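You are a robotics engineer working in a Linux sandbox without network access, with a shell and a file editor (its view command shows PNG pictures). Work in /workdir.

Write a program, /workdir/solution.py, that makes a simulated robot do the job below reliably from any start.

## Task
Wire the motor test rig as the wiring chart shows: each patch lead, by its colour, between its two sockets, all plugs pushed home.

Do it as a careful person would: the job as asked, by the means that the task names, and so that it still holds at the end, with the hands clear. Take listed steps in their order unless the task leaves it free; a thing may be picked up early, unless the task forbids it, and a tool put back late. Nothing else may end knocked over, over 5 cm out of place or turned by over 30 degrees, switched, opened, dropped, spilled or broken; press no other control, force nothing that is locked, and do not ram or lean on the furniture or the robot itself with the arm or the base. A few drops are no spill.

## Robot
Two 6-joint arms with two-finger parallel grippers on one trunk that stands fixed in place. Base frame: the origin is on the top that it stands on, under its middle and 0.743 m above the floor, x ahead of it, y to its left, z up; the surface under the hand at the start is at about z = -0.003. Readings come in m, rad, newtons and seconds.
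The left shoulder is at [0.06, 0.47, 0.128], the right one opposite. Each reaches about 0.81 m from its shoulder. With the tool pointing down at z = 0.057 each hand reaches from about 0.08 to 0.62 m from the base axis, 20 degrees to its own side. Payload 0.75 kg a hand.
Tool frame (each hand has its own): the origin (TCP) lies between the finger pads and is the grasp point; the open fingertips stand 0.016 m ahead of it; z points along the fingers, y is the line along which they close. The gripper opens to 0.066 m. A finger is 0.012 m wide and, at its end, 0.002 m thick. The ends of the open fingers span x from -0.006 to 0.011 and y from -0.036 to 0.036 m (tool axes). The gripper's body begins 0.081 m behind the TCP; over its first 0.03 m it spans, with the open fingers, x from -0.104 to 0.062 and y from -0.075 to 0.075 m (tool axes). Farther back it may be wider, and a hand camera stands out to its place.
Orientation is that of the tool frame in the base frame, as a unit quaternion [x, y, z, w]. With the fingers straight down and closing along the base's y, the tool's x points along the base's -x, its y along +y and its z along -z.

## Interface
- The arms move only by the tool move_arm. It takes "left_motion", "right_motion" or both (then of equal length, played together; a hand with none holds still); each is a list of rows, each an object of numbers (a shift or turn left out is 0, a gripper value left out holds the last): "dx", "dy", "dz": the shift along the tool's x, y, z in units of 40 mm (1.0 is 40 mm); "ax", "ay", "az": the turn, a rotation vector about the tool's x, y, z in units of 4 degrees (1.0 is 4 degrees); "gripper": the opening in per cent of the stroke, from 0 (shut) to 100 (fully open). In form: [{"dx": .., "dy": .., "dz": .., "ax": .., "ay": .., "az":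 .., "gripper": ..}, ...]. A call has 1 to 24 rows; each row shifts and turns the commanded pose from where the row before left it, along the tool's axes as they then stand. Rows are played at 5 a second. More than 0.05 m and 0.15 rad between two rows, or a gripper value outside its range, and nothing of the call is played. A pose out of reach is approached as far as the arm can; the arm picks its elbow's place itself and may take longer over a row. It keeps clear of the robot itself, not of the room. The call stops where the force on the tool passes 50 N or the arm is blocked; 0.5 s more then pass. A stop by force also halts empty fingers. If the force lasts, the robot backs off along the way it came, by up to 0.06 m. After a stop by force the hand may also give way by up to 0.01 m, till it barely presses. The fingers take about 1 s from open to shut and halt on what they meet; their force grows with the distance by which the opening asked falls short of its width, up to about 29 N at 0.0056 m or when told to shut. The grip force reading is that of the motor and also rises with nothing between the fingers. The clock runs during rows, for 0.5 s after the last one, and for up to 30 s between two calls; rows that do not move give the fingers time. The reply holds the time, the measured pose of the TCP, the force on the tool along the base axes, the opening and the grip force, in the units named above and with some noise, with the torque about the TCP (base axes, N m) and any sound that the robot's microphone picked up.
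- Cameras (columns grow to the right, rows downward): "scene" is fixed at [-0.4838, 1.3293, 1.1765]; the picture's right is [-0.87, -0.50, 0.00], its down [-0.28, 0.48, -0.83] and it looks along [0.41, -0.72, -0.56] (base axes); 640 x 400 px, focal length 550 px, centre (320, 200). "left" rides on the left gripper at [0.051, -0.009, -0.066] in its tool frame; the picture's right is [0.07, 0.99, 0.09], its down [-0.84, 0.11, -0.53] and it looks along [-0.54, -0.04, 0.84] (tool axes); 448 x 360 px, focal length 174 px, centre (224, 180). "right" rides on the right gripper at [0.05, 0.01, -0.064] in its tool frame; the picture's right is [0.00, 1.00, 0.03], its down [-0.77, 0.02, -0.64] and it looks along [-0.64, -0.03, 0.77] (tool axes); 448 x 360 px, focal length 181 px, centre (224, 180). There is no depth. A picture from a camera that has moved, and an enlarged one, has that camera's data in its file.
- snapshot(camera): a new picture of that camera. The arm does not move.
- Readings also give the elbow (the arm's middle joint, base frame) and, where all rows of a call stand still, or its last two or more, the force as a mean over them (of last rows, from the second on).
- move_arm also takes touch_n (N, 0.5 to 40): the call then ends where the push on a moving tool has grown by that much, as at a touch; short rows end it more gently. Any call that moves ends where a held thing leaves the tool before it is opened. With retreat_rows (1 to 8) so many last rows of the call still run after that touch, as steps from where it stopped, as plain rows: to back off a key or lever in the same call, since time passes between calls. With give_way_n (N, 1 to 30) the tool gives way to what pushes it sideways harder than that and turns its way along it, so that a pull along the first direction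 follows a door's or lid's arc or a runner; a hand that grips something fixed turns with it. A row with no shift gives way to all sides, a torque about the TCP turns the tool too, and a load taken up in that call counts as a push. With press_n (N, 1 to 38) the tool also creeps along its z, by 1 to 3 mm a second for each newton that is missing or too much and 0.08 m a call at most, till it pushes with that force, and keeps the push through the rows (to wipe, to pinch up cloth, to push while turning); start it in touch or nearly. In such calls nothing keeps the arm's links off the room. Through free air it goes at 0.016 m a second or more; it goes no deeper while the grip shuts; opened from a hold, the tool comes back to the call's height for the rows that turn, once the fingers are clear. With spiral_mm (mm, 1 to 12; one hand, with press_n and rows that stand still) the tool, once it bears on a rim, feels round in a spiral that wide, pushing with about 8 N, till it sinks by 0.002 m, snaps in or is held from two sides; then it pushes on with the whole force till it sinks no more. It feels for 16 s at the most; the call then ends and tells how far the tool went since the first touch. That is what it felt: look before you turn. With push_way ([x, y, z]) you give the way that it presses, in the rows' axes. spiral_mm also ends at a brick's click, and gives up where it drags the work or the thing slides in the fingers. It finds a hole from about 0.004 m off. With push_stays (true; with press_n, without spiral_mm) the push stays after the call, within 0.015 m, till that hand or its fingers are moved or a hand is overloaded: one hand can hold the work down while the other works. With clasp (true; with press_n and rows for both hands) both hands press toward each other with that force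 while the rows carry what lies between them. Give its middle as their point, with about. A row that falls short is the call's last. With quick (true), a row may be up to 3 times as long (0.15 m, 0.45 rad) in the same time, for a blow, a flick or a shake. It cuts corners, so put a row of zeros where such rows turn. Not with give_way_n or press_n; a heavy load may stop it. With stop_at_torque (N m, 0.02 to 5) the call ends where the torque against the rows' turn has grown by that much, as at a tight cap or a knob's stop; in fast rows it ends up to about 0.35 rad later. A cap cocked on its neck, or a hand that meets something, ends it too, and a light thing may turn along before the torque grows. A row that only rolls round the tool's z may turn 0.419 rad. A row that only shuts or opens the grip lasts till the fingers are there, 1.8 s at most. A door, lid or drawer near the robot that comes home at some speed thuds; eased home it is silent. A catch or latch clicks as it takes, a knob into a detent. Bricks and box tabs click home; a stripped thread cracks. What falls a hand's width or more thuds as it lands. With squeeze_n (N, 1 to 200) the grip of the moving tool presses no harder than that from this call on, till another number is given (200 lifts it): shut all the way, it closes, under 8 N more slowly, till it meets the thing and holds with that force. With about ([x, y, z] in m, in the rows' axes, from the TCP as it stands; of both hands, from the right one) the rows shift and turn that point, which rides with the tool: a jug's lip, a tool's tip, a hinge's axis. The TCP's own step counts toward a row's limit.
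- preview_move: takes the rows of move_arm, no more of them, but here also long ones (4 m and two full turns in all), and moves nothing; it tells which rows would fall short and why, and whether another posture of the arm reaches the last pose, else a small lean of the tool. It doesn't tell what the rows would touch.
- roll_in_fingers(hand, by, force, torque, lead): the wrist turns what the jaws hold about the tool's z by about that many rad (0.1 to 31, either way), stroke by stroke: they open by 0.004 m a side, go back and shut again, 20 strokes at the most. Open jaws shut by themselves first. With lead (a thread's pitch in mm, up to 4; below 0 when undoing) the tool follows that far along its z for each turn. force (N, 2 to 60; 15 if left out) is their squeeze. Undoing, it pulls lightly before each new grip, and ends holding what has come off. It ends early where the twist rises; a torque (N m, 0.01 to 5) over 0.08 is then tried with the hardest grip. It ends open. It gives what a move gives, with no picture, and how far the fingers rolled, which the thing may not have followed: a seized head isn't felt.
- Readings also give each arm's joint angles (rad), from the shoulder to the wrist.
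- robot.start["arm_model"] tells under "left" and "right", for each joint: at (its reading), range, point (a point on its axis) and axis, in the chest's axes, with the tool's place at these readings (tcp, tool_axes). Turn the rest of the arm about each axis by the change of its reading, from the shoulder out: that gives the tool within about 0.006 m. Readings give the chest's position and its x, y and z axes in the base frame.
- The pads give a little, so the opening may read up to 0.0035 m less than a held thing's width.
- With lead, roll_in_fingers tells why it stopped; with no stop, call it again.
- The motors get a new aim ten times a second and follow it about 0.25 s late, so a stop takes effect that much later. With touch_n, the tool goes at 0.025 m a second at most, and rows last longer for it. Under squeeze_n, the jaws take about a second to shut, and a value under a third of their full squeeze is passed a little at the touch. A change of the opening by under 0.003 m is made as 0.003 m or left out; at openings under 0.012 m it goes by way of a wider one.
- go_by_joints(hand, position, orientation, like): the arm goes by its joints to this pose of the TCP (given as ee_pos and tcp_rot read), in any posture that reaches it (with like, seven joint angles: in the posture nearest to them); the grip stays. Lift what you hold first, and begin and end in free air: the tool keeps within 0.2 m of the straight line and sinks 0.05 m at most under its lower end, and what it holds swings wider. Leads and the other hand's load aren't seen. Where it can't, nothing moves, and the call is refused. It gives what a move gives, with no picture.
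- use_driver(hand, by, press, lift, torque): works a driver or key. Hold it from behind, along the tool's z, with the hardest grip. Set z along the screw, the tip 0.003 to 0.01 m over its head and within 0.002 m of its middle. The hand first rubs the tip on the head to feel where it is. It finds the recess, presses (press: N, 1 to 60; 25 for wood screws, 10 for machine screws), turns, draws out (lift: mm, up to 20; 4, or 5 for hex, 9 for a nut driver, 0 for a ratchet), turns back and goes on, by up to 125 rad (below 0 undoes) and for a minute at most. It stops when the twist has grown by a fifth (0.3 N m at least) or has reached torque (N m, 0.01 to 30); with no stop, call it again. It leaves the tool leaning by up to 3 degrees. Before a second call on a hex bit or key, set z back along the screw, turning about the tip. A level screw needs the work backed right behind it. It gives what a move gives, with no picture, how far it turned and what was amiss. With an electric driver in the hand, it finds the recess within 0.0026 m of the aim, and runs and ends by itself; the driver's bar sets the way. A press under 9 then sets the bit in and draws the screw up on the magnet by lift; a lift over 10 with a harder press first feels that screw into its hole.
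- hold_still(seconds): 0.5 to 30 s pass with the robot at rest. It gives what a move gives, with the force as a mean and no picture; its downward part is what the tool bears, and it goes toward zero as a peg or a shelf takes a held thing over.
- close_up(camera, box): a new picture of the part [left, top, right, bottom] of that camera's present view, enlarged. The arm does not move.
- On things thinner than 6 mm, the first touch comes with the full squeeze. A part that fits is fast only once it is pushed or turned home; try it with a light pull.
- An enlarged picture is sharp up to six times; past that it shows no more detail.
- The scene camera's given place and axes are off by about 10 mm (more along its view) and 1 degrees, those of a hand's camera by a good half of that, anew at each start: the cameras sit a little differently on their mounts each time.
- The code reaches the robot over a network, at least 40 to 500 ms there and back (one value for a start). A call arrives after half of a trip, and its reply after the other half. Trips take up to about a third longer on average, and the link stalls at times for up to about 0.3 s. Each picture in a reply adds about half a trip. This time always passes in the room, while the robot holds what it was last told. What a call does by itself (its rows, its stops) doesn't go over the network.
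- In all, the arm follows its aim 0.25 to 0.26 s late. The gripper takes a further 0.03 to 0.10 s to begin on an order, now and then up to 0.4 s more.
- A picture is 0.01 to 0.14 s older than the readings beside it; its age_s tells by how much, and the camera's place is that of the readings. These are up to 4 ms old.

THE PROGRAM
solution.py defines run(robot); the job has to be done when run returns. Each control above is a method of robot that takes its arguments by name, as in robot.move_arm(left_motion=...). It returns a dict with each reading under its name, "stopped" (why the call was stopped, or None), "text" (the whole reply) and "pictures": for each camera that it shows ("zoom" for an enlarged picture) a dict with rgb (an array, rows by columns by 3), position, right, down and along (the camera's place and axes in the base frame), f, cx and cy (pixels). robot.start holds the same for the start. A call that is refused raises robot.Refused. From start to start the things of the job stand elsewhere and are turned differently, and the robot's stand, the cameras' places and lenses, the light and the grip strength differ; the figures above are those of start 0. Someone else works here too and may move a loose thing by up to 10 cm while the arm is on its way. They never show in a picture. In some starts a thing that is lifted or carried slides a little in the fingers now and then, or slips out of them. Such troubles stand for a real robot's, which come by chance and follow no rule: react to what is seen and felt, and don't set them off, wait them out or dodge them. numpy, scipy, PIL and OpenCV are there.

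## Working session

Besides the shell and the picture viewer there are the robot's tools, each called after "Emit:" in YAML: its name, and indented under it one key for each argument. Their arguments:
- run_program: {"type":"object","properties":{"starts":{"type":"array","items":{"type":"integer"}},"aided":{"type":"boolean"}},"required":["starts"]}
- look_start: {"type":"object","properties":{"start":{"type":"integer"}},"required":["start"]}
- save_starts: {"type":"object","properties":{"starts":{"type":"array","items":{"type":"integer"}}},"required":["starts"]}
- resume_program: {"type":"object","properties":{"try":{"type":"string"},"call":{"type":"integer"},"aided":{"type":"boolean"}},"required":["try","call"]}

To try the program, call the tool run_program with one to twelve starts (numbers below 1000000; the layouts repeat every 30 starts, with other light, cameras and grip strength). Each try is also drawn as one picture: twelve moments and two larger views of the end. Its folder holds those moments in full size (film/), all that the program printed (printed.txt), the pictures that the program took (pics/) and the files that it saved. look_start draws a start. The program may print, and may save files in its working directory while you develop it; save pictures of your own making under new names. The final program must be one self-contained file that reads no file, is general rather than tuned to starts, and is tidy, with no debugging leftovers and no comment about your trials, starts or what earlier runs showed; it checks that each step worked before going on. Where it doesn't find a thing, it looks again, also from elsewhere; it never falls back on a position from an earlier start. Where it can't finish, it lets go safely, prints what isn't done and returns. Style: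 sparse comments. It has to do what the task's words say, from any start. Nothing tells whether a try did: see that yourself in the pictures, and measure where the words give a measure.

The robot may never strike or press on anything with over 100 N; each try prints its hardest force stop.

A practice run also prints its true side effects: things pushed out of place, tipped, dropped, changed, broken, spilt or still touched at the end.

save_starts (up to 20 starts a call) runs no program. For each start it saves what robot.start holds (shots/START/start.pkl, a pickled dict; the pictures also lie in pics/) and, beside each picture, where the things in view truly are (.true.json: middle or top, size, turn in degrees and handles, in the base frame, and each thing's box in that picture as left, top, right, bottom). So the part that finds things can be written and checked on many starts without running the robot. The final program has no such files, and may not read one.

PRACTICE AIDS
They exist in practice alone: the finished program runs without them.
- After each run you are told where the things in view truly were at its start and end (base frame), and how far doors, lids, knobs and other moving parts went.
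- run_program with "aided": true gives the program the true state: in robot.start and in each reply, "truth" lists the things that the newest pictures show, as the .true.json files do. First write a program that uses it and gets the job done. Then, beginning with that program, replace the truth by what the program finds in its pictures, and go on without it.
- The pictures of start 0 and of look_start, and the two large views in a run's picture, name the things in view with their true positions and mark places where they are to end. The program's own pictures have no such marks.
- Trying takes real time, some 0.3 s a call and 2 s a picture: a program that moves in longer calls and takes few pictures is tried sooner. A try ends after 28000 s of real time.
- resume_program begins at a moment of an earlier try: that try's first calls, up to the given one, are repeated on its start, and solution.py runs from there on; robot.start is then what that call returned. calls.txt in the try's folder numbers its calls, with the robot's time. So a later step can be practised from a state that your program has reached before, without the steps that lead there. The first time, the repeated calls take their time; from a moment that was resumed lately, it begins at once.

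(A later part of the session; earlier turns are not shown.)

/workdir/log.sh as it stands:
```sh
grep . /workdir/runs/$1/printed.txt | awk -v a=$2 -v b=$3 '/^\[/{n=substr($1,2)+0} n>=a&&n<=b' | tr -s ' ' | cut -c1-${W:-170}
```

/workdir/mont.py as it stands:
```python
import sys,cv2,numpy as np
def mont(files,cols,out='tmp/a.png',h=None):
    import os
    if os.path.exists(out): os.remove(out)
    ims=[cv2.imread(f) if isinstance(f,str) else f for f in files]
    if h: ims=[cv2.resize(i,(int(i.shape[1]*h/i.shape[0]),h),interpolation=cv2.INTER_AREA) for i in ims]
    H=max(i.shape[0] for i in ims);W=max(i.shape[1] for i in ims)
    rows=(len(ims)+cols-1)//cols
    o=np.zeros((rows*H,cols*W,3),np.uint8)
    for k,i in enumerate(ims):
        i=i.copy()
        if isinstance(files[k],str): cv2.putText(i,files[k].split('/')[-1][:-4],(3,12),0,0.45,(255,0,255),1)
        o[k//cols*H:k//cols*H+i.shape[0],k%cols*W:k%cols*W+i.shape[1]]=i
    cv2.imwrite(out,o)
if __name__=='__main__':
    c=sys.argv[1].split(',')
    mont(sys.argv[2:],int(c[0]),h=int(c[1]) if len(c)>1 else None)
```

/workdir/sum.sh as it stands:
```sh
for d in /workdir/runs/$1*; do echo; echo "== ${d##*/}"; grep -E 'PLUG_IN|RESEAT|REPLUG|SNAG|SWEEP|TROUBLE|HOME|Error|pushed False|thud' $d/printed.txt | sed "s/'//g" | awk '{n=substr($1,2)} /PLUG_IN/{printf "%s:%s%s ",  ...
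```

Emit:
run_program:
  starts: [33,61,62,65,67,70,71,73,76,77,78,79]
  aided: true

```text
start 33: the program ran to its end; ended at 1775 s after 988 calls; force stops 0; side effects: none; picture: runs/053_start33/film.png
truly, at the start (base frame, m): red patch lead middle [0.33, -0.356, 0.001]; red banana plug middle [0.311, -0.253, 0.005], turned 5.0 degrees; red banana plug middle [0.347, -0.267, 0.005], turned 10.0 degrees; yellow patch lead middle [0.136, 0.084, 0.001]; yellow banana plug middle [0.158, -0.006, 0.005], turned 33.0 degrees; yellow banana plug middle [0.208, 0.005, 0.005], turned 42.0 degrees; green patch lead middle [0.404, -0.348, 0.001]; green banana plug middle [0.369, -0.235, 0.005], turned 5.0 degrees; green banana plug middle [0.435, -0.286, 0.005], turned 33.0 degrees; white patch lead middle [0.409, 0.289, 0.001]; white banana plug middle [0.349, 0.209, 0.005], turned -48.0 degrees; white banana plug middle [0.398, 0.194, 0.005], turned -21.0 degrees; blue patch lead middle [0.254, 0.294, 0.001]; blue banana plug middle [0.298, 0.195, 0.005], turned 37.0 degrees; blue banana plug middle [0.283, 0.244, 0.006], turned -34.0 degrees; black patch lead middle [0.091, -0.222, 0.001]
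truly, at the end (base frame, m): red patch lead middle [0.329, -0.043, 0.116]; red banana plug middle [0.378, 0.005, 0.056], turned -5.0 degrees; red banana plug middle [0.281, -0.001, 0.056], turned 160.0 degrees; yellow patch lead middle [0.348, 0.023, 0.08]; yellow banana plug middle [0.372, 0.097, 0.056], turned 25.0 degrees; yellow banana plug middle [0.381, -0.04, 0.056], turned 39.0 degrees; green patch lead middle [0.308, 0.062, 0.081]; green banana plug middle [0.375, 0.052, 0.056], turned 101.0 degrees; green banana plug middle [0.275, 0.09, 0.056], turned 146.0 degrees; white patch lead middle [0.261, -0.013, 0.084]; white banana plug middle [0.278, 0.045, 0.056], turned 109.0 degrees; white banana plug middle [0.287, -0.093, 0.056], turned 97.0 degrees; blue patch lead middle [0.301, -0.091, 0.098]; blue banana plug middle [0.384, -0.087, 0.056], turned -20.0 degrees; blue banana plug middle [0.29, -0.138, 0.056], turned 44.0 degrees; black patch lead middle [0.35, -0.098, 0.083]

start 61: the program ran to its end; ended at 1654 s after 932 calls; force stops 0; side effects: none; picture: runs/053_start61/film.png
truly, at the start (base frame, m): red patch lead middle [0.366, -0.419, -0.003]; red banana plug middle [0.309, -0.342, 0.0], turned 19.0 degrees; red banana plug middle [0.363, -0.314, 0.0], turned -3.0 degrees; yellow patch lead middle [0.17, 0.057, -0.003]; yellow banana plug middle [0.114, -0.034, 0.0], turned -22.0 degrees; yellow banana plug middle [0.16, -0.037, 0.0], turned -25.0 degrees; green patch lead middle [0.506, -0.351, -0.003]; green banana plug middle [0.427, -0.295, 0.0], turned 45.0 degrees; green banana plug middle [0.443, -0.27, 0.0], turned 44.0 degrees; white patch lead middle [0.431, 0.27, -0.003]; white banana plug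 middle [0.41, 0.165, 0.0], turned -9.0 degrees; white banana plug middle [0.489, 0.186, 0.0], turned 25.0 degrees; blue patch lead middle [0.28, 0.23, -0.003]; blue banana plug middle [0.289, 0.11, 0.0], turned 7.0 degrees; blue banana plug middle [0.367, 0.191, 0.0], turned 36.0 degrees; black patch lead middle [0.214, -0.331, -0.003]
truly, at the end (base frame, m): red patch lead middle [0.308, -0.022, 0.087]; red banana plug middle [0.36, -0.055, 0.055], turned 123.0 degrees; red banana plug middle [0.257, -0.061, 0.055], turned 131.0 degrees; yellow patch lead middle [0.38, -0.023, 0.092]; yellow banana plug middle [0.354, 0.042, 0.055], turned 38.0 degrees; yellow banana plug middle [0.362, -0.102, 0.055], turned -153.0 degrees; green patch lead middle [0.306, 0.048, 0.086]; green banana plug middle [0.252, 0.036, 0.055], turned 144.0 degrees; green banana plug middle [0.357, -0.005, 0.055], turned -111.0 degrees; white patch lead middle [0.241, -0.075, 0.079]; white banana plug middle [0.263, -0.157, 0.055], turned 161.0 degrees; white banana plug middle [0.255, -0.011, 0.055], turned 86.0 degrees; blue patch lead middle [0.325, -0.202, 0.117]; blue banana plug middle [0.365, -0.151, 0.055], turned -66.0 degrees; blue banana plug middle [0.266, -0.205, 0.055], turned -5.0 degrees; black patch lead middle [0.332, -0.137, 0.08]

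start 62: the program ran to its end; ended at 1772 s after 1016 calls; force stops 0; side effects: none; picture: runs/053_start62/film.png
truly, at the start (base frame, m): red patch lead middle [0.434, -0.348, 0.001]; red banana plug middle [0.371, -0.27, 0.005], turned 24.0 degrees; red banana plug middle [0.422, -0.244, 0.005], turned 22.0 degrees; yellow patch lead middle [0.28, 0.275, 0.001]; yellow banana plug middle [0.26, 0.236, 0.005], turned 25.0 degrees; yellow banana plug middle [0.244, 0.154, 0.005], turned -29.0 degrees; green patch lead middle [0.542, -0.259, 0.003]; green banana plug middle [0.456, -0.193, 0.005], turned 53.0 degrees; green banana plug middle [0.471, -0.221, 0.005], turned 75.0 degrees; white patch lead middle [0.491, 0.297, 0.001]; white banana plug middle [0.434, 0.243, 0.005], turned -27.0 degrees; white banana plug middle [0.494, 0.171, 0.005], turned -3.0 degrees; blue patch lead middle [0.355, 0.296, 0.001]; blue banana plug middle [0.387, 0.186, 0.005], turned 35.0 degrees; blue banana plug middle [0.387, 0.228, 0.005], turned 4.0 degrees; black patch lead middle [0.299, -0.301, 0.001]
truly, at the end (base frame, m): red patch lead middle [0.328, 0.047, 0.117]; red banana plug middle [0.277, 0.004, 0.059], turned 134.0 degrees; red banana plug middle [0.379, 0.007, 0.059], turned 145.0 degrees; yellow patch lead middle [0.405, 0.032, 0.079]; yellow banana plug middle [0.38, -0.04, 0.059], turned 161.0 degrees; yellow banana plug middle [0.375, 0.104, 0.059], turned 102.0 degrees; green patch lead middle [0.32, 0.121, 0.102]; green banana plug middle [0.377, 0.056, 0.059], turned -75.0 degrees; green banana plug middle [0.274, 0.1, 0.059], turned 148.0 degrees; white patch lead middle [0.257, -0.01, 0.071]; white banana plug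 middle [0.275, 0.053, 0.059], turned 118.0 degrees; white banana plug middle [0.28, -0.093, 0.059], turned 47.0 degrees; blue patch lead middle [0.314, -0.078, 0.082]; blue banana plug middle [0.382, -0.089, 0.059], turned 51.0 degrees; blue banana plug middle [0.282, -0.14, 0.059], turned 33.0 degrees; black patch lead middle [0.31, -0.117, 0.108]

start 65: the program ran to its end; ended at 1720 s after 980 calls; force stops 0; side effects: none; picture: runs/053_start65/film.png
truly, at the start (base frame, m): red patch lead middle [0.412, -0.302, -0.005]; red banana plug middle [0.351, -0.209, -0.002], turned 23.0 degrees; red banana plug middle [0.459, -0.21, -0.002], turned -6.0 degrees; yellow patch lead middle [0.238, 0.262, -0.005]; yellow banana plug middle [0.171, 0.191, -0.002], turned -31.0 degrees; yellow banana plug middle [0.207, 0.169, -0.002], turned -31.0 degrees; green patch lead middle [0.444, -0.318, -0.005]; green banana plug middle [0.443, -0.222, -0.002], turned -13.0 degrees; green banana plug middle [0.484, -0.228, -0.002], turned -8.0 degrees; white patch lead middle [0.423, 0.278, -0.005]; white banana plug middle [0.445, 0.18, -0.002], turned 22.0 degrees; white banana plug middle [0.474, 0.2, -0.002], turned 32.0 degrees; blue patch lead middle [0.389, 0.275, -0.002]; blue banana plug middle [0.332, 0.188, -0.002], turned -36.0 degrees; blue banana plug middle [0.318, 0.232, -0.002], turned -63.0 degrees; black patch lead middle [0.218, -0.301, -0.002]
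truly, at the end (base frame, m): red patch lead middle [0.301, 0.048, 0.09]; red banana plug middle [0.369, 0.01, 0.046], turned -149.0 degrees; red banana plug middle [0.277, 0.01, 0.046], turned -180.0 degrees; yellow patch lead middle [0.351, 0.007, 0.063]; yellow banana plug middle [0.369, 0.097, 0.046], turned 64.0 degrees; yellow banana plug middle [0.368, -0.033, 0.046], turned 67.0 degrees; green patch lead middle [0.334, 0.102, 0.063]; green banana plug middle [0.369, 0.054, 0.046], turned -170.0 degrees; green banana plug middle [0.277, 0.097, 0.046], turned -91.0 degrees; white patch lead middle [0.249, -0.014, 0.065]; white banana plug middle [0.276, -0.077, 0.046], turned -15.0 degrees; white banana plug middle [0.277, 0.055, 0.046], turned 141.0 degrees; blue patch lead middle [0.306, -0.067, 0.069]; blue banana plug middle [0.368, -0.077, 0.046], turned -156.0 degrees; blue banana plug middle [0.276, -0.119, 0.046], turned 32.0 degrees; black patch lead middle [0.327, -0.08, 0.071]

start 67: the program ran to its end; ended at 1849 s after 981 calls; force stops 0; side effects: none; picture: runs/053_start67/film.png
truly, at the start (base frame, m): red patch lead middle [0.37, -0.311, 0.001]; red banana plug middle [0.344, -0.216, 0.004], turned 10.0 degrees; red banana plug middle [0.4, -0.215, 0.004], turned -13.0 degrees; yellow patch lead middle [0.315, 0.221, 0.001]; yellow banana plug middle [0.233, 0.166, 0.004], turned -58.0 degrees; yellow banana plug middle [0.276, 0.132, 0.004], turned -15.0 degrees; green patch lead middle [0.468, -0.35, 0.001]; green banana plug middle [0.473, -0.236, 0.004], turned -28.0 degrees; green banana plug middle [0.535, -0.298, 0.004], turned 4.0 degrees; white patch lead middle [0.456, 0.271, 0.001]; white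 banana plug middle [0.455, 0.168, 0.004], turned 13.0 degrees; white banana plug middle [0.484, 0.185, 0.004], turned -4.0 degrees; blue patch lead middle [0.348, 0.261, 0.002]; blue banana plug middle [0.324, 0.178, 0.004], turned 6.0 degrees; blue banana plug middle [0.37, 0.154, 0.004], turned 6.0 degrees; black patch lead middle [0.22, -0.346, 0.001]
truly, at the end (base frame, m): red patch lead middle [0.298, -0.031, 0.092]; red banana plug middle [0.359, -0.019, 0.055], turned -52.0 degrees; red banana plug middle [0.264, -0.016, 0.055], turned 95.0 degrees; yellow patch lead middle [0.329, -0.008, 0.078]; yellow banana plug middle [0.362, 0.072, 0.055], turned -4.0 degrees; yellow banana plug middle [0.358, -0.063, 0.055], turned 29.0 degrees; green patch lead middle [0.336, 0.074, 0.077]; green banana plug middle [0.266, 0.075, 0.055], turned 100.0 degrees; green banana plug middle [0.361, 0.028, 0.055], turned -40.0 degrees; white patch lead middle [0.233, -0.04, 0.084]; white banana plug middle [0.265, 0.031, 0.055], turned -9.0 degrees; white banana plug middle [0.261, -0.106, 0.055], turned 71.0 degrees; blue patch lead middle [0.301, -0.148, 0.071]; blue banana plug middle [0.259, -0.151, 0.055], turned 33.0 degrees; blue banana plug middle [0.356, -0.109, 0.055], turned -105.0 degrees; black patch lead middle [0.315, -0.112, 0.078]

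start 70: the program ran to its end; ended at 2622 s after 1570 calls; force stops 0; side effects: none; picture: runs/053_start70/film.png
truly, at the start (base frame, m): red patch lead middle [0.355, -0.418, 0.002]; red banana plug middle [0.346, -0.323, 0.004], turned -5.0 degrees; red banana plug middle [0.383, -0.318, 0.004], turned -6.0 degrees; yellow patch lead middle [0.12, 0.09, 0.001]; yellow banana plug middle [0.109, -0.014, 0.004], turned 23.0 degrees; yellow banana plug middle [0.226, 0.049, 0.004], turned 79.0 degrees; green patch lead middle [0.463, -0.421, 0.001]; green banana plug middle [0.399, -0.354, 0.004], turned 18.0 degrees; green banana plug middle [0.454, -0.31, 0.004], turned 16.0 degrees; white patch lead middle [0.533, 0.198, 0.001]; white banana plug middle [0.462, 0.126, 0.004], turned -33.0 degrees; white banana plug middle [0.497, 0.104, 0.004], turned -33.0 degrees; blue patch lead middle [0.412, 0.185, 0.001]; blue banana plug middle [0.35, 0.105, 0.004], turned -26.0 degrees; blue banana plug middle [0.388, 0.087, 0.004], turned -26.0 degrees; black patch lead middle [0.298, -0.436, 0.002]
truly, at the end (base frame, m): red patch lead middle [0.283, -0.098, 0.085]; red banana plug middle [0.231, -0.064, 0.058], turned 140.0 degrees; red banana plug middle [0.322, -0.109, 0.058], turned 141.0 degrees; yellow patch lead middle [0.298, -0.059, 0.105]; yellow banana plug middle [0.301, -0.151, 0.058], turned -63.0 degrees; yellow banana plug middle [0.364, -0.023, 0.058], turned -94.0 degrees; green patch lead middle [0.325, 0.018, 0.119]; green banana plug middle [0.343, -0.065, 0.058], turned -102.0 degrees; green banana plug middle [0.274, 0.022, 0.058], turned 96.0 degrees; white patch lead middle [0.181, -0.068, 0.077]; white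 banana plug middle [0.253, -0.02, 0.058], turned 62.0 degrees; white banana plug middle [0.188, -0.149, 0.058], turned 112.0 degrees; blue patch lead middle [0.238, -0.167, 0.077]; blue banana plug middle [0.167, -0.191, 0.058], turned -110.0 degrees; blue banana plug middle [0.279, -0.195, 0.058], turned -113.0 degrees; black patch lead middle [0.193, -0.175, 0.096]

start 71: the program ran to its end; ended at 1578 s after 957 calls; force stops 0; side effects: none; picture: runs/053_start71/film.png
truly, at the start (base frame, m): red patch lead middle [0.466, -0.401, -0.001]; red banana plug middle [0.416, -0.371, 0.0], turned 24.0 degrees; red banana plug middle [0.371, -0.332, 0.001], turned 53.0 degrees; yellow patch lead middle [0.189, 0.143, -0.003]; yellow banana plug middle [0.136, 0.059, 0.0], turned -23.0 degrees; yellow banana plug middle [0.173, 0.047, 0.0], turned -19.0 degrees; green patch lead middle [0.531, -0.372, -0.003]; green banana plug middle [0.472, -0.317, 0.0], turned 24.0 degrees; green banana plug middle [0.47, -0.284, 0.0], turned 42.0 degrees; white patch lead middle [0.438, 0.251, -0.003]; white banana plug middle [0.459, 0.193, 0.0], turned 29.0 degrees; white banana plug middle [0.407, 0.156, 0.0], turned -2.0 degrees; blue patch lead middle [0.288, 0.183, -0.003]; blue banana plug middle [0.307, 0.105, 0.0], turned 54.0 degrees; blue banana plug middle [0.358, 0.098, 0.0], turned 29.0 degrees; black patch lead middle [0.179, -0.29, -0.003]
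truly, at the end (base frame, m): red patch lead middle [0.38, -0.085, 0.075]; red banana plug middle [0.31, -0.081, 0.05], turned -135.0 degrees; red banana plug middle [0.404, -0.075, 0.05], turned 122.0 degrees; yellow patch lead middle [0.435, -0.05, 0.076]; yellow banana plug middle [0.398, 0.013, 0.05], turned -12.0 degrees; yellow banana plug middle [0.406, -0.118, 0.05], turned 125.0 degrees; green patch lead middle [0.381, 0.006, 0.069]; green banana plug middle [0.305, 0.008, 0.05], turned 139.0 degrees; green banana plug middle [0.401, -0.03, 0.05], turned -113.0 degrees; white patch lead middle [0.338, -0.097, 0.065]; white banana plug middle [0.307, -0.036, 0.05], turned -30.0 degrees; white banana plug middle [0.316, -0.169, 0.05], turned -107.0 degrees; blue patch lead middle [0.344, -0.159, 0.08]; blue banana plug middle [0.318, -0.212, 0.05], turned 28.0 degrees; blue banana plug middle [0.409, -0.163, 0.05], turned -114.0 degrees; black patch lead middle [0.386, -0.13, 0.089]

start 73: the program ran to its end; ended at 3642 s after 2030 calls; force stops 0; side effects: none; picture: runs/053_start73/film.png
truly, at the start (base frame, m): red patch lead middle [0.342, -0.487, -0.003]; red banana plug middle [0.328, -0.398, 0.001], turned -13.0 degrees; red banana plug middle [0.36, -0.387, 0.001], turned 4.0 degrees; yellow patch lead middle [0.131, 0.133, -0.003]; yellow banana plug middle [0.131, 0.032, 0.001], turned 23.0 degrees; yellow banana plug middle [0.238, 0.087, 0.001], turned 61.0 degrees; green patch lead middle [0.434, -0.451, -0.003]; green banana plug middle [0.424, -0.371, 0.001], turned -27.0 degrees; green banana plug middle [0.466, -0.348, 0.001], turned -13.0 degrees; white patch lead middle [0.408, 0.193, -0.002]; white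 banana plug middle [0.395, 0.097, 0.001], turned 1.0 degrees; white banana plug middle [0.434, 0.099, 0.001], turned 4.0 degrees; blue patch lead middle [0.362, 0.178, -0.002]; blue banana plug middle [0.309, 0.096, 0.001], turned -22.0 degrees; blue banana plug middle [0.345, 0.083, 0.001], turned -19.0 degrees; black patch lead middle [0.17, -0.243, -0.003]
truly, at the end (base frame, m): red patch lead middle [0.33, -0.139, 0.09]; red banana plug middle [0.29, -0.102, 0.049], turned 17.0 degrees; red banana plug middle [0.381, -0.101, 0.049], turned -126.0 degrees; yellow patch lead middle [0.399, -0.088, 0.074]; yellow banana plug middle [0.38, -0.014, 0.049], turned -34.0 degrees; yellow banana plug middle [0.382, -0.143, 0.049], turned -120.0 degrees; green patch lead middle [0.302, -0.056, 0.086]; green banana plug middle [0.381, -0.057, 0.049], turned -117.0 degrees; green banana plug middle [0.289, -0.015, 0.049], turned 161.0 degrees; white patch lead middle [0.262, -0.113, 0.058]; white banana plug middle [0.291, -0.188, 0.049], turned -35.0 degrees; white banana plug middle [0.29, -0.058, 0.049], turned 52.0 degrees; blue patch lead middle [0.317, -0.19, 0.092]; blue banana plug middle [0.292, -0.23, 0.049], turned -95.0 degrees; blue banana plug middle [0.382, -0.187, 0.049], turned -152.0 degrees; black patch lead middle [0.327, -0.205, 0.076]

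start 76: the program ran to its end; ended at 1851 s after 1047 calls; force stops 0; side effects: none; picture: runs/053_start76/film.png
truly, at the start (base frame, m): red patch lead middle [0.279, -0.419, -0.001]; red banana plug middle [0.323, -0.304, 0.001], turned -29.0 degrees; red banana plug middle [0.35, -0.399, 0.002], turned -50.0 degrees; yellow patch lead middle [0.113, 0.067, -0.002]; yellow banana plug middle [0.116, -0.013, 0.001], turned 43.0 degrees; yellow banana plug middle [0.147, -0.031, 0.001], turned 7.0 degrees; green patch lead middle [0.439, -0.348, -0.002]; green banana plug middle [0.394, -0.269, 0.001], turned 19.0 degrees; green banana plug middle [0.409, -0.253, 0.001], turned 25.0 degrees; white patch lead middle [0.395, 0.152, -0.002]; white banana plug middle [0.415, 0.063, 0.001], turned 37.0 degrees; white banana plug middle [0.44, 0.067, 0.001], turned 17.0 degrees; blue patch lead middle [0.315, 0.161, -0.002]; blue banana plug middle [0.273, 0.067, 0.001], turned -12.0 degrees; blue banana plug middle [0.32, 0.069, 0.001], turned -16.0 degrees; black patch lead middle [0.205, -0.351, -0.001]
truly, at the end (base frame, m): red patch lead middle [0.292, -0.076, 0.072]; red banana plug middle [0.222, -0.095, 0.048], turned 127.0 degrees; red banana plug middle [0.31, -0.096, 0.048], turned -59.0 degrees; yellow patch lead middle [0.275, -0.074, 0.082]; yellow banana plug middle [0.311, -0.012, 0.048], turned 59.0 degrees; yellow banana plug middle [0.31, -0.137, 0.048], turned 20.0 degrees; green patch lead middle [0.292, -0.035, 0.078]; green banana plug middle [0.223, -0.011, 0.048], turned 161.0 degrees; green banana plug middle [0.311, -0.053, 0.048], turned -121.0 degrees; white patch lead middle [0.19, -0.105, 0.078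]; white banana plug middle [0.222, -0.052, 0.048], turned -23.0 degrees; white banana plug middle [0.221, -0.179, 0.048], turned 50.0 degrees; blue patch lead middle [0.252, -0.175, 0.061]; blue banana plug middle [0.31, -0.18, 0.048], turned 174.0 degrees; blue banana plug middle [0.221, -0.22, 0.048], turned -53.0 degrees; black patch lead middle [0.271, -0.187, 0.071]

start 77: the program ran to its end; ended at 2266 s after 1356 calls; force stops 0; side effects: none; picture: runs/053_start77/film.png
truly, at the start (base frame, m): red patch lead middle [0.316, -0.393, 0.001]; red banana plug middle [0.303, -0.308, 0.003], turned 11.0 degrees; red banana plug middle [0.34, -0.293, 0.003], turned -6.0 degrees; yellow patch lead middle [0.118, 0.202, 0.0]; yellow banana plug middle [0.142, 0.095, 0.003], turned 23.0 degrees; yellow banana plug middle [0.2, 0.147, 0.003], turned 36.0 degrees; green patch lead middle [0.33, -0.373, 0.005]; green banana plug middle [0.359, -0.265, 0.004], turned -8.0 degrees; green banana plug middle [0.432, -0.362, 0.003], turned -68.0 degrees; white patch lead middle [0.428, 0.256, 0.0]; white banana plug middle [0.401, 0.168, 0.003], turned 12.0 degrees; white banana plug middle [0.475, 0.155, 0.003], turned 17.0 degrees; blue patch lead middle [0.304, 0.238, 0.001]; blue banana plug middle [0.364, 0.176, 0.003], turned 50.0 degrees; blue banana plug middle [0.303, 0.136, 0.003], turned 11.0 degrees; black patch lead middle [0.26, -0.386, 0.001]
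truly, at the end (base frame, m): red patch lead middle [0.262, -0.082, 0.124]; red banana plug middle [0.321, -0.067, 0.055], turned -80.0 degrees; red banana plug middle [0.224, -0.067, 0.055], turned -140.0 degrees; yellow patch lead middle [0.298, -0.027, 0.068]; yellow banana plug middle [0.321, -0.112, 0.055], turned -76.0 degrees; yellow banana plug middle [0.321, 0.025, 0.055], turned 114.0 degrees; green patch lead middle [0.245, -0.038, 0.076]; green banana plug middle [0.321, -0.02, 0.055], turned -48.0 degrees; green banana plug middle [0.224, 0.025, 0.055], turned 129.0 degrees; white patch lead middle [0.238, -0.066, 0.078]; white banana plug middle [0.224, -0.02, 0.055], turned 26.0 degrees; white banana plug middle [0.224, -0.159, 0.055], turned 77.0 degrees; blue patch lead middle [0.26, -0.142, 0.084]; blue banana plug middle [0.224, -0.204, 0.055], turned -48.0 degrees; blue banana plug middle [0.321, -0.159, 0.055], turned -157.0 degrees; black patch lead middle [0.294, -0.149, 0.081]

start 78: the program ran to its end; ended at 2565 s after 1606 calls; force stops 0; side effects: none; picture: runs/053_start78/film.png
truly, at the start (base frame, m): red patch lead middle [0.324, -0.413, -0.007]; red banana plug middle [0.289, -0.302, -0.003], turned 13.0 degrees; red banana plug middle [0.353, -0.337, -0.003], turned 19.0 degrees; yellow patch lead middle [0.173, 0.218, -0.007]; yellow banana plug middle [0.115, 0.136, -0.003], turned -26.0 degrees; yellow banana plug middle [0.17, 0.119, -0.003], turned 1.0 degrees; green patch lead middle [0.355, -0.376, -0.006]; green banana plug middle [0.349, -0.287, -0.003], turned -29.0 degrees; green banana plug middle [0.414, -0.281, -0.003], turned -21.0 degrees; white patch lead middle [0.428,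 0.224, -0.007]; white banana plug middle [0.385, 0.127, -0.003], turned -12.0 degrees; white banana plug middle [0.425, 0.133, -0.003], turned -26.0 degrees; blue patch lead middle [0.367, 0.194, -0.006]; black patch lead middle [0.195, -0.312, -0.007]; black banana plug middle [0.12, -0.284, -0.003], turned 20.0 degrees; black banana plug middle [0.186, -0.181, -0.003], turned 24.0 degrees
truly, at the end (base frame, m): red patch lead middle [0.281, -0.093, 0.103]; red banana plug middle [0.362, -0.069, 0.049], turned 115.0 degrees; red banana plug middle [0.263, -0.061, 0.049], turned 128.0 degrees; yellow patch lead middle [0.326, -0.033, 0.069]; yellow banana plug middle [0.358, -0.115, 0.049], turned -17.0 degrees; yellow banana plug middle [0.37, 0.024, 0.049], turned 16.0 degrees; green patch lead middle [0.348, -0.004, 0.075]; green banana plug middle [0.271, 0.032, 0.049], turned 82.0 degrees; green banana plug middle [0.366, -0.022, 0.05], turned -83.0 degrees; white patch lead middle [0.293, -0.094, 0.072]; white banana plug middle [0.255, -0.155, 0.049], turned -103.0 degrees; white banana plug middle [0.267, -0.013, 0.049], turned 42.0 degrees; blue patch lead middle [0.308, -0.204, 0.067]; blue banana plug middle [0.354, -0.163, 0.049], turned 25.0 degrees; blue banana plug middle [0.252, -0.201, 0.049], turned -41.0 degrees; black patch lead middle [0.334, -0.156, 0.066]

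start 79: the program ran to its end; ended at 1656 s after 998 calls; force stops 0; side effects: none; picture: runs/053_start79/film.png
truly, at the start (base frame, m): red patch lead middle [0.343, -0.357, -0.001]; red banana plug middle [0.262, -0.28, 0.002], turned 38.0 degrees; red banana plug middle [0.311, -0.277, 0.002], turned 47.0 degrees; yellow patch lead middle [0.188, 0.246, -0.001]; yellow banana plug middle [0.226, 0.144, 0.002], turned 24.0 degrees; yellow banana plug middle [0.266, 0.194, 0.002], turned 58.0 degrees; green patch lead middle [0.415, -0.393, -0.001]; green banana plug middle [0.375, -0.265, 0.002], turned 13.0 degrees; green banana plug middle [0.474, -0.343, 0.002], turned -11.0 degrees; white patch lead middle [0.406, 0.276, -0.001]; white banana plug middle [0.392, 0.161, 0.002], turned 5.0 degrees; white banana plug middle [0.485, 0.209, 0.002], turned 28.0 degrees; blue patch lead middle [0.329, 0.226, -0.001]; blue banana plug middle [0.31, 0.127, 0.002], turned 1.0 degrees; blue banana plug middle [0.352, 0.128, 0.002], turned 1.0 degrees; black patch lead middle [0.294, -0.394, -0.001]
truly, at the end (base frame, m): red patch lead middle [0.3, -0.029, 0.113]; red banana plug middle [0.338, -0.058, 0.057], turned -8.0 degrees; red banana plug middle [0.236, -0.06, 0.057], turned 135.0 degrees; yellow patch lead middle [0.305, -0.038, 0.079]; yellow banana plug middle [0.339, -0.105, 0.057], turned -116.0 degrees; yellow banana plug middle [0.336, 0.04, 0.057], turned 159.0 degrees; green patch lead middle [0.287, 0.04, 0.124]; green banana plug middle [0.337, -0.008, 0.057], turned -92.0 degrees; green banana plug middle [0.233, 0.037, 0.057], turned 180.0 degrees; white patch lead middle [0.247, -0.071, 0.089]; white banana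 plug middle [0.238, -0.158, 0.057], turned -65.0 degrees; white banana plug middle [0.234, -0.011, 0.057], turned 45.0 degrees; blue patch lead middle [0.27, -0.152, 0.09]; blue banana plug middle [0.239, -0.205, 0.057], turned -37.0 degrees; blue banana plug middle [0.341, -0.155, 0.057], turned 143.0 degrees; black patch lead middle [0.312, -0.168, 0.079]
```

```bash
cd /workdir; N=$(ls runs | tail -1 | cut -c1-3); sh sum.sh $N; echo; grep -h ' rose ' runs/${N}_*/printed.txt | sed 's/.*[ []\(-\?[0-9]*\)\.\]/\1/' | sort -n | uniq -c | tr -s ' \n' ' '
```

```text
== 053_start33
74:yel0 143:yel3 209:whi7 271:whi10 339:gre6 408:gre1 478:blu11 549:blu4 622:bla9 690:bla5 766:red8 842:red2 
[971 1764s] HOME 12 {0, 1, 2, 3, 4, 5, 6
  HOMEZ 0:yel56 1:gre56 2:red56 3:yel56 4:blu56 5:bla56 6:gre56 7:whi56 8:red56 9:bla56 10:whi56 11:blu56
== 053_start61
80:yel0 143:yel3 202:whi7 273:whi10 334:gre6 405:gre1 467:blu11 531:blu4 591:bla9 670:bla5 735:red8 800:red2 
[915 1644s] HOME 12 {0, 1, 2, 3, 4, 5, 6
  HOMEZ 0:yel55 1:gre55 2:red55 3:yel55 4:blu55 6:gre55 7:whi55 8:red55 10:whi55 11:blu55
== 053_start62
97:yel0 176:yel3 245:whi7 323:whi10 388:gre6 459:gre1 527:blu11 604:blu4 683:bla9 760:bla5 824:red8 885:red2 
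[999 1763s] HOME 12 {0, 1, 2, 3, 4, 5, 6
  HOMEZ 0:yel59 1:gre59 2:red59 3:yel59 4:blu59 5:bla59 6:gre59 7:whi59 8:red59 10:whi59 11:blu59
== 053_start65
80:yel0 162:yel3 sw 236:whi7 299:whi10 sw 377:gre6 450:gre1 512:blu11 591:blu4 652:bla9 719:bla5 782:red8 848:red2 sw 
[963 1708s] HOME 12 {0, 1, 2, 3, 4, 5, 6
  HOMEZ 0:yel46 1:gre46 2:red46 3:yel46 4:blu46 5:bla46 6:gre46 7:whi46 8:red46 10:whi46 11:blu46
== 053_start67
64:yel0 129:yel3 193:whi7 253:whi10 318:gre6 389:gre1 
 428: the plug isnt seen in the right hand [sight_plug, measure] 
 432: the plug has turned in the fingers [plug_in, enter] 446:gre1 515:blu11 590:blu4 656:bla9 729:bla5 793:red8 872:red2 
[964 1835s] HOME 12 {0, 1, 2, 3, 4, 5, 6
  HOMEZ 0:yel55 1:gre55 2:red55 3:yel55 4:blu55 6:gre55 7:whi55 8:red55 9:bla55 10:whi55 11:blu55
== 053_start70
82:yel0 152:yel3 228:whi7 293:whi10 354:gre6 421:gre1 480:blu11 sw 551:blu4 
 582: the left arm fell short [grip, play] 599:blu4 
 650: the rig isnt seen where it was [sight_plug, socket_views] 
 656: the rig isnt seen where it was [sight_plug, socket_views] 
 662: the rig isnt seen where it was [sight_plug, socket_views] 675:blu4 
 690: the left arm fell short [grip, play] 697:blu4 775:RESEAT4 nosnap 815:REPLUG4 sw sw sw 905:RESEAT4 nosnap 946:REPLUG4 sw sw sw 1036:RESEAT4 nosnap 1066:bla9 1140:bla5 1203:red8 1270:red2 sw 1396:REPLUG4 sw sw sw 
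 1450: the plug has turned in the fingers [replug, enter] 1463:blu4 
[1553 2614s] HOME 12 {0, 1, 2, 3, 5, 6, 
  HOMEZ 0:yel58 1:gre58 2:red58 3:yel58 4:blu58 6:gre58 7:whi58 8:red58 10:whi58 11:blu58
== 053_start71
82:yel0 147:yel3 217:whi7 287:whi10 346:gre6 412:gre1 469:blu11 529:blu4 601:bla9 sw 683:bla5 747:red8 766:red8 833:red2 
[940 1571s] HOME 12 {0, 1, 2, 3, 4, 5, 6
  HOMEZ 0:yel50 1:gre50 2:red50 3:yel50 4:blu50 6:gre50 7:whi50 8:red50 10:whi50 11:blu50
== 053_start73
80:yel0 145:yel3 213:whi7 280:whi10 347:gre6 419:gre1 476:blu11 
 489: the left hand missed the plug [pick, take_hold] 500:blu11 
 539: the right hand missed the plug [hand_over, take_hold] 
 543: the right arm was stopped: stopped in row 16 (left hand): the held thing left the tool; the commanded pose is 
[546 989s]    ! None [heard: thud]
 548: the plug isnt seen in the left hand [meet, measure] 555:blu11 
 613: no loose blue plug was found [plug_in, find] 618:blu11 
 664: no loose blue plug was found [plug_in, find] 669:blu11 
 714: no loose blue plug was found [plug_in, find] 719:blu11 
 763: no loose blue plug was found [plug_in, find] 768:blu11 
 787: the plug isnt where it was [pick, approach] 794:blu11 
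 831: the plug isnt where it was [pick, approach] 842:blu11 
 887: no loose blue plug was found [plug_in, find] 892:blu4 
 936: no loose blue plug was found [plug_in, find] 942:blu4 
 987: no loose blue plug was found [plug_in, find] 993:blu4 
 1037: no loose blue plug was found [plug_in, find] 1042:blu4 
 1079: the plug isnt where it was [pick, approach] 1086:blu4 
 1128: no loose blue plug was found [plug_in, find] 1133:blu4 
 1178: no loose blue plug was found [plug_in, find] 1183:blu4 
 1216: the plug isnt where it was [pick, approach] 1223:blu4 
 1265: no loose blue plug was found [plug_in, find] 1270:blu4 
 1316: no loose blue plug was found [plug_in, find] 1321:bla9 
 1359: the right hand missed the plug [hand_over, take_hold] 
 1376: the right hand missed the plug [hand_over, take_hold] 
 1395: the right hand missed the plug [hand_over, take_hold] 1412:bla9 
 1435: the plug isnt seen in the left hand [meet, measure] 1443:bla9 1514:bla5 1588:red8 1607:red8 1676:red2 
 1720: the plug isnt seen in the right hand [sight_plug, measure] 
 1724: the plug isnt seen in the right hand [sight_plug, measure] 
 1728: the plug has turned in the fingers [plug_in, enter] 1741:red2 1836:blu11 
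 1903: the rig isnt seen where it was [sight_plug, socket_views] 1941:blu4 
 2029: the rig isnt seen where it was [standing, socket_views] 
    job = begin(robot); log(job.order())
    if NT[0] > 34 or SPY[0].t > 3600: ra
SystemError: too many troubles
== 053_start76
82:yel0 146:yel3 205:whi7 277:whi10 351:gre6 418:gre1 483:blu11 
 537: the plug isnt seen in the right hand [sight_plug, measure] 566:blu4 647:bla9 671:bla9 766:bla5 852:red8 918:red2 sw 
 1002: the rig isnt seen where it was [standing, socket_views] 
 1006: the rig isnt seen where it was [standing, socket_views] 
[1030 1842s] HOME 12 {0, 1, 2, 3, 4, 5, 
  HOMEZ 0:yel48 1:gre48 2:red48 3:yel48 4:blu48 6:gre48 7:whi48 8:red48 10:whi48 11:blu48
== 053_start77
70:yel0 139:yel3 198:whi7 259:whi10 sw sw 
 313: the plug has turned in the fingers [plug_in, enter] 326:whi10 sw sw 418:gre6 485:gre1 559:blu11 643:blu4 703:bla9 722:bla9 796:bla5 nosnap 878:RESEAT5 917:REPLUG5 sw sw sw 994:red8 sw sw 
 1065: the plug has turned in the fingers [plug_in, enter] 1077:red8 sw sw sw 
 1150: the plug has turned in the fingers [plug_in, enter] 1164:red8 sw sw 1245:red2 
[1339 2257s] HOME 12 {0, 1, 2, 3, 4, 5, 
  HOMEZ 0:yel55 1:gre55 2:red55 3:yel55 4:blu55 6:gre55 7:whi55 8:red55 10:whi55 11:blu55
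== 053_start78
68:yel0 141:yel3 201:whi7 272:whi10 332:gre6 392:gre1 sw 485:RESEAT1 nosnap 524:REPLUG1 sw sw sw sw sw sw sw 642:RESEAT1 nosnap 670:blu11 737:blu4 804:bla9 893:bla5 sw sw sw 991:RESEAT5 nosnap 1029:REPLUG5 sw sw sw sw 1131:RESEAT5 nosnap 1169:REPLUG5 sw sw sw sw 1261:red8 sw 1333:red2 1445:REPLUG1 sw sw sw sw 
[1589 2557s] HOME 12 {1, 0, 3, 4, 5, 6, 
  HOMEZ 0:yel49 1:gre50 2:red49 3:yel49 4:blu49 5:bla49 6:gre49 7:whi49 8:red49 10:whi49 11:blu49
== 053_start79
87:yel0 154:yel3 241:whi7 304:whi10 364:gre6 434:gre1 504:blu11 
 522: no free way for the right arm [meet, travel] 574:blu4 646:bla9 671:bla9 741:bla5 sw 806:red8 870:red2 
[979 1642s] HOME 12 {0, 1, 2, 3, 4, 5, 6
  HOMEZ 0:yel57 1:gre57 2:red57 3:yel57 4:blu57 6:gre57 7:whi57 8:red57 9:bla57 10:whi57 11:blu57
 1 -9 3 -8 9 -7 61 -6 69 -5 18 -4 3 -3 
```

```bash
cd /workdir && grep -E ' rig |prepared' runs/053_start70/printed.txt | tr -s ' ' | cut -c1-80 | uniq -f2; W=150 sh log.sh 053_start70 545 775 | grep -vE 'rose|lead:|strays' | cut -c1-140 | head -75
```

```text
[82 201s] prepared [ 0.34 -0.12 0.046] -0.03574620605526345 1.0669432294587708
[599 1060s] rig [ 0.34 -0.12 0.046] -0.036
[641 1121s] rig [ 0.349 -0.157 0.046] 0.11
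[650 1134s] TROUBLE the rig isn't seen where it was ['plug_in', 'enter', 'sight_
blue lead: the rig isn't seen where it was
[675 1168s] rig [ 0.306 -0.131 0.046] -0.362
[697 1207s] rig [ 0.294 -0.118 0.046] -0.459
[551 970s] PLUG_IN 4 blue
[555 980s] survey [ 0.141 -0.047 0.005] ['blue [ 0.094 -0.092 0.004] [-0.96 0.29 -0.02] 0.72']
[555 980s] pick left blue [ 0.094 -0.092 0.004] [-0.96 0.29 -0.02] 0.72 tilt -0 beta 98 along -0.0040
[560 992s] fit pick blue [ 0.094 -0.093 0.004] [-0.95 0.31 -0.04] 0.74 moved [ 0.1 -0. -0.3]
[565 1000s] shut left 0.0119 30.9
[567 1002s] held meet left face [ 8. 0.4 10.8] beta 96.3 wy 0.032 score 0.80
[567 1002s] pass options 720 cost -0.69 blue [ 0.304 -0.076 0.217] [-0.36 0.73 -0.58] 0.80
[569 1006s] held meet left face [ 6. 0.3 11.4] beta 125.5 wy 0.031 score 0.57
[573 1016s] held meet left face [ 6.3 1.4 12.2] beta 124.7 wy 0.003 score 0.61
[581 1026s] shut right 0.0126 31.4
[582 1028s] TROUBLE the left arm fell short ['hand_over', 'let_go', 'grip', 'play']
[592 1047s] laid [ 0.137 -0.043 -0.002]
[599 1060s] rig [ 0.34 -0.12 0.046] -0.036
[599 1060s] PLUG_IN 4 blue
[603 1064s] survey [ 0.127 -0.057 0.005] ['blue [ 0.117 -0.071 0.005] [-0.57 0.82 -0.03] 0.75']
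[603 1064s] pick left blue [ 0.117 -0.071 0.005] [-0.57 0.82 -0.03] 0.75 tilt 0 beta 99 along -0.0040
[608 1074s] fit pick blue [ 0.117 -0.072 0.004] [-0.54 0.84 -0.05] 0.77 moved [ 0.1 -0.1 -0.9]
[613 1081s] shut left 0.0119 30.5
[615 1083s] held meet left face [ 7.5 0.3 10.7] beta 96.9 wy 0.027 score 0.77
[615 1083s] pass options 703 cost -0.70 blue [ 0.283 -0.106 0.205] [-0.7 0.52 -0.5 ] 0.77
[617 1086s] held meet left face [ 7.5 0.2 10.8] beta 97.5 wy 0.023 score 0.71
[620 1093s] held meet left face [ 7.8 0.9 11.2] beta 99.6 wy -0.004 score 0.70
[629 1103s] unsettled [ 1.5 0. -0. ]
[630 1104s] shut right 0.0129 30.6
[634 1107s] held hand_over right face [ 7.3 -0.3 30.8] beta 17.8 wy -0.011 score 0.75
[637 1117s] over right outlet 1 exit -136 far -157 q5 -0.0
[639 1117s] reg right [inf inf inf]
[641 1121s] rig [ 0.349 -0.157 0.046] 0.11
[644 1129s] over right outlet 1 exit -141 far -175 q5 -0.0
[649 1134s] reg right [inf inf inf]
[650 1134s] reg left [inf inf inf]
[650 1134s] TROUBLE the rig isn't seen where it was ['plug_in', 'enter', 'sight_plug', 'socket_views']
[655 1138s] reg right [inf inf inf]
[656 1138s] reg left [inf inf inf]
[656 1138s] TROUBLE the rig isn't seen where it was ['plug_in', 'enter', 'sight_plug', 'socket_views']
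[661 1144s] reg right [inf inf inf]
[662 1144s] reg left [inf inf inf]
[662 1144s] TROUBLE the rig isn't seen where it was ['plug_in', 'enter', 'sight_plug', 'socket_views']
[669 1158s] laid [ 0.162 -0.055 -0.002]
[675 1168s] rig [ 0.306 -0.131 0.046] -0.362
[675 1168s] PLUG_IN 4 blue
[677 1172s] survey [ 0.158 -0.058 0.005] ['blue [ 0.192 -0.083 0.016] [ 0.29 -0.8 -0.53] 0.72']
[677 1172s] pick left blue [ 0.192 -0.083 0.016] [ 0.29 -0.8 -0.53] 0.72 tilt 36 beta -44 along -0.0220
[682 1182s] fit pick blue [ 0.192 -0.083 0.015] [ 0.27 -0.82 -0.5 ] 0.55 moved [-0.1 -0.1 -1.6]
[687 1190s] shut left 0.0118 31.2
[690 1197s] TROUBLE the left arm fell short ['lay_down', 'let_go', 'grip', 'play']
[697 1207s] rig [ 0.294 -0.118 0.046] -0.459
[697 1207s] PLUG_IN 4 blue
[701 1210s] survey [ 0.149 -0.039 0.005] ['blue [ 0.174 -0.049 0.005] [ 0.92 -0.39 -0.05] 0.60']
[701 1210s] pick left blue [ 0.174 -0.049 0.005] [ 0.92 -0.39 -0.05] 0.60 tilt -1 beta -72 along -0.0040
[706 1221s] fit pick blue [ 0.174 -0.049 0.005] [ 0.91 -0.4 0.06] 0.63 moved [-0.2 -0.1 1.8]
[711 1228s] shut left 0.0119 31.1
[713 1230s] held meet left face [-1.6 -0.8 11.7] beta -75.7 wy -0.041 score 0.69
[713 1230s] pass options 243 cost -0.69 blue [ 0.227 -0.042 0.203] [ 0.86 0.13 -0.5 ] 0.69
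[715 1234s] held meet left face [ 1.2 -0.4 12.6] beta -69.7 wy -0.034 score 0.81
[718 1241s] held meet left face [ 2.6 -0.1 15. ] beta -68.1 wy -0.022 score 0.77
[724 1248s] shut right 0.0123 30.5
[728 1251s] held hand_over right face [ 7.8 0.2 32.1] beta 19.0 wy 0.004 score 0.68
[731 1260s] over right outlet 1 exit -135 far 179 q5 0.2
[736 1265s] held sight_plug right face [ 8. -0.2 32.2] beta 19.3 wy -0.004 score 0.60
[741 1269s] held sight_plug right face [ 8.2 -0.4 32.1] beta 19.6 wy -0.013 score 0.57
[744 1274s] dip [0.3 0.5 2.2] [ 0.6 -0.4 -4.6] True 1
[748 1281s] ! None ['heard: snap']
[750 1287s] pushed True [0.9 0.4 0.5]
[755 1291s] upright 4 2 h 3.6 0.78
[768 1310s] rig [ 0.294 -0.118 0.046] -0.459
[770 1315s] upright 4 1 h 4.6 0.78
[772 1317s] upright 4 1 h 4.6 0.81
[775 1325s] upright 4 1 h 3.9 0.81
[775 1325s] RESEAT 4
```

```bash
cd /workdir && cat t13.py; ls runs/053_start70 | grep -E '^[dv]0(5[4-9]|6[0-9])' | tr '\n' ' '; python3 mont.py 3,330 runs/053_start70/d0555* runs/053_start70/d0582* runs/053_start70/d0603* runs/053_start70/d0650* runs/053_start70/d0677* runs/053_start70/d0690*
```

```text
from dev import *
# t13.py rundir lo hi : raw views
ims=[]
for f in sorted(glob.glob(f'runs/{sys.argv[1]}/v*.pkl')):
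    n=int(f.split('/v')[1][:4])
    if int(sys.argv[2])<=n<=int(sys.argv[3]):
        for v in undump(f)[0]:
            im=cv2.resize(v.rgb[...,::-1],(320,257),interpolation=cv2.INTER_AREA); cv2.putText(im,f.split('/v')[1][:-4],(2,14),0,0.5,(255,0,255)); ims.append(im)
while len(ims)%4: ims.append(ims[0]*0)
cv2.imwrite('tmp/a.png',np.vstack([np.hstack(ims[k:k+4]) for k in range(0,len(ims),4)]))
d0555_2_survey.jpg d0583_trouble.jpg d0603_3_survey.jpg d0651_trouble.jpg d0657_trouble.jpg d0663_trouble.jpg d0677_4_survey.jpg d0691_trouble.jpg v0544_upright.pkl v0555_survey.pkl v0560_pick.pkl v0567_meet.pkl v0569_meet.pkl v0573_meet.pkl v0603_survey.pkl v0608_pick.pkl v0615_meet.pkl v0617_meet.pkl v0620_meet.pkl v0634_hand_over.pkl v0677_survey.pkl v0682_pick.pkl [ WARN:0@0.044] global loadsave.cpp:275 findDecoder imread_('runs/053_start70/d0582*'): can't open/read file: check file path/integrity
[ WARN:0@0.045] global loadsave.cpp:275 findDecoder imread_('runs/053_start70/d0650*'): can't open/read file: check file path/integrity
[ WARN:0@0.046] global loadsave.cpp:275 findDecoder imread_('runs/053_start70/d0690*'): can't open/read file: check file path/integrity
Traceback (most recent call last):
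  File "/workdir/mont.py", line 17, in <module>
    mont(sys.argv[2:],int(c[0]),h=int(c[1]) if len(c)>1 else None)
    ~~~~^^^^^^^^^^^^^^^^^^^^^^^^^^^^^^^^^^^^^^^^^^^^^^^^^^^^^^^^^^
  File "/workdir/mont.py", line 6, in mont
    if h: ims=[cv2.resize(i,(int(i.shape[1]*h/i.shape[0]),h),interpolation=cv2.INTER_AREA) for i in ims]
                                 ^^^^^^^
AttributeError: 'NoneType' object has no attribute 'shape'
```

View /workdir/tmp/a.png

```text
The path /workdir/tmp/a.png does not exist. Please provide a valid path.
```

```bash
cd /workdir && python3 mont.py 3,350 runs/053_start70/d0555* runs/053_start70/d0583* runs/053_start70/d0603* runs/053_start70/d0651* runs/053_start70/d0677* runs/053_start70/d0691*; cp tmp/a.png tmp/b.png; ./py t13.py 053_start70 567 634
```

```text
(no output)
```

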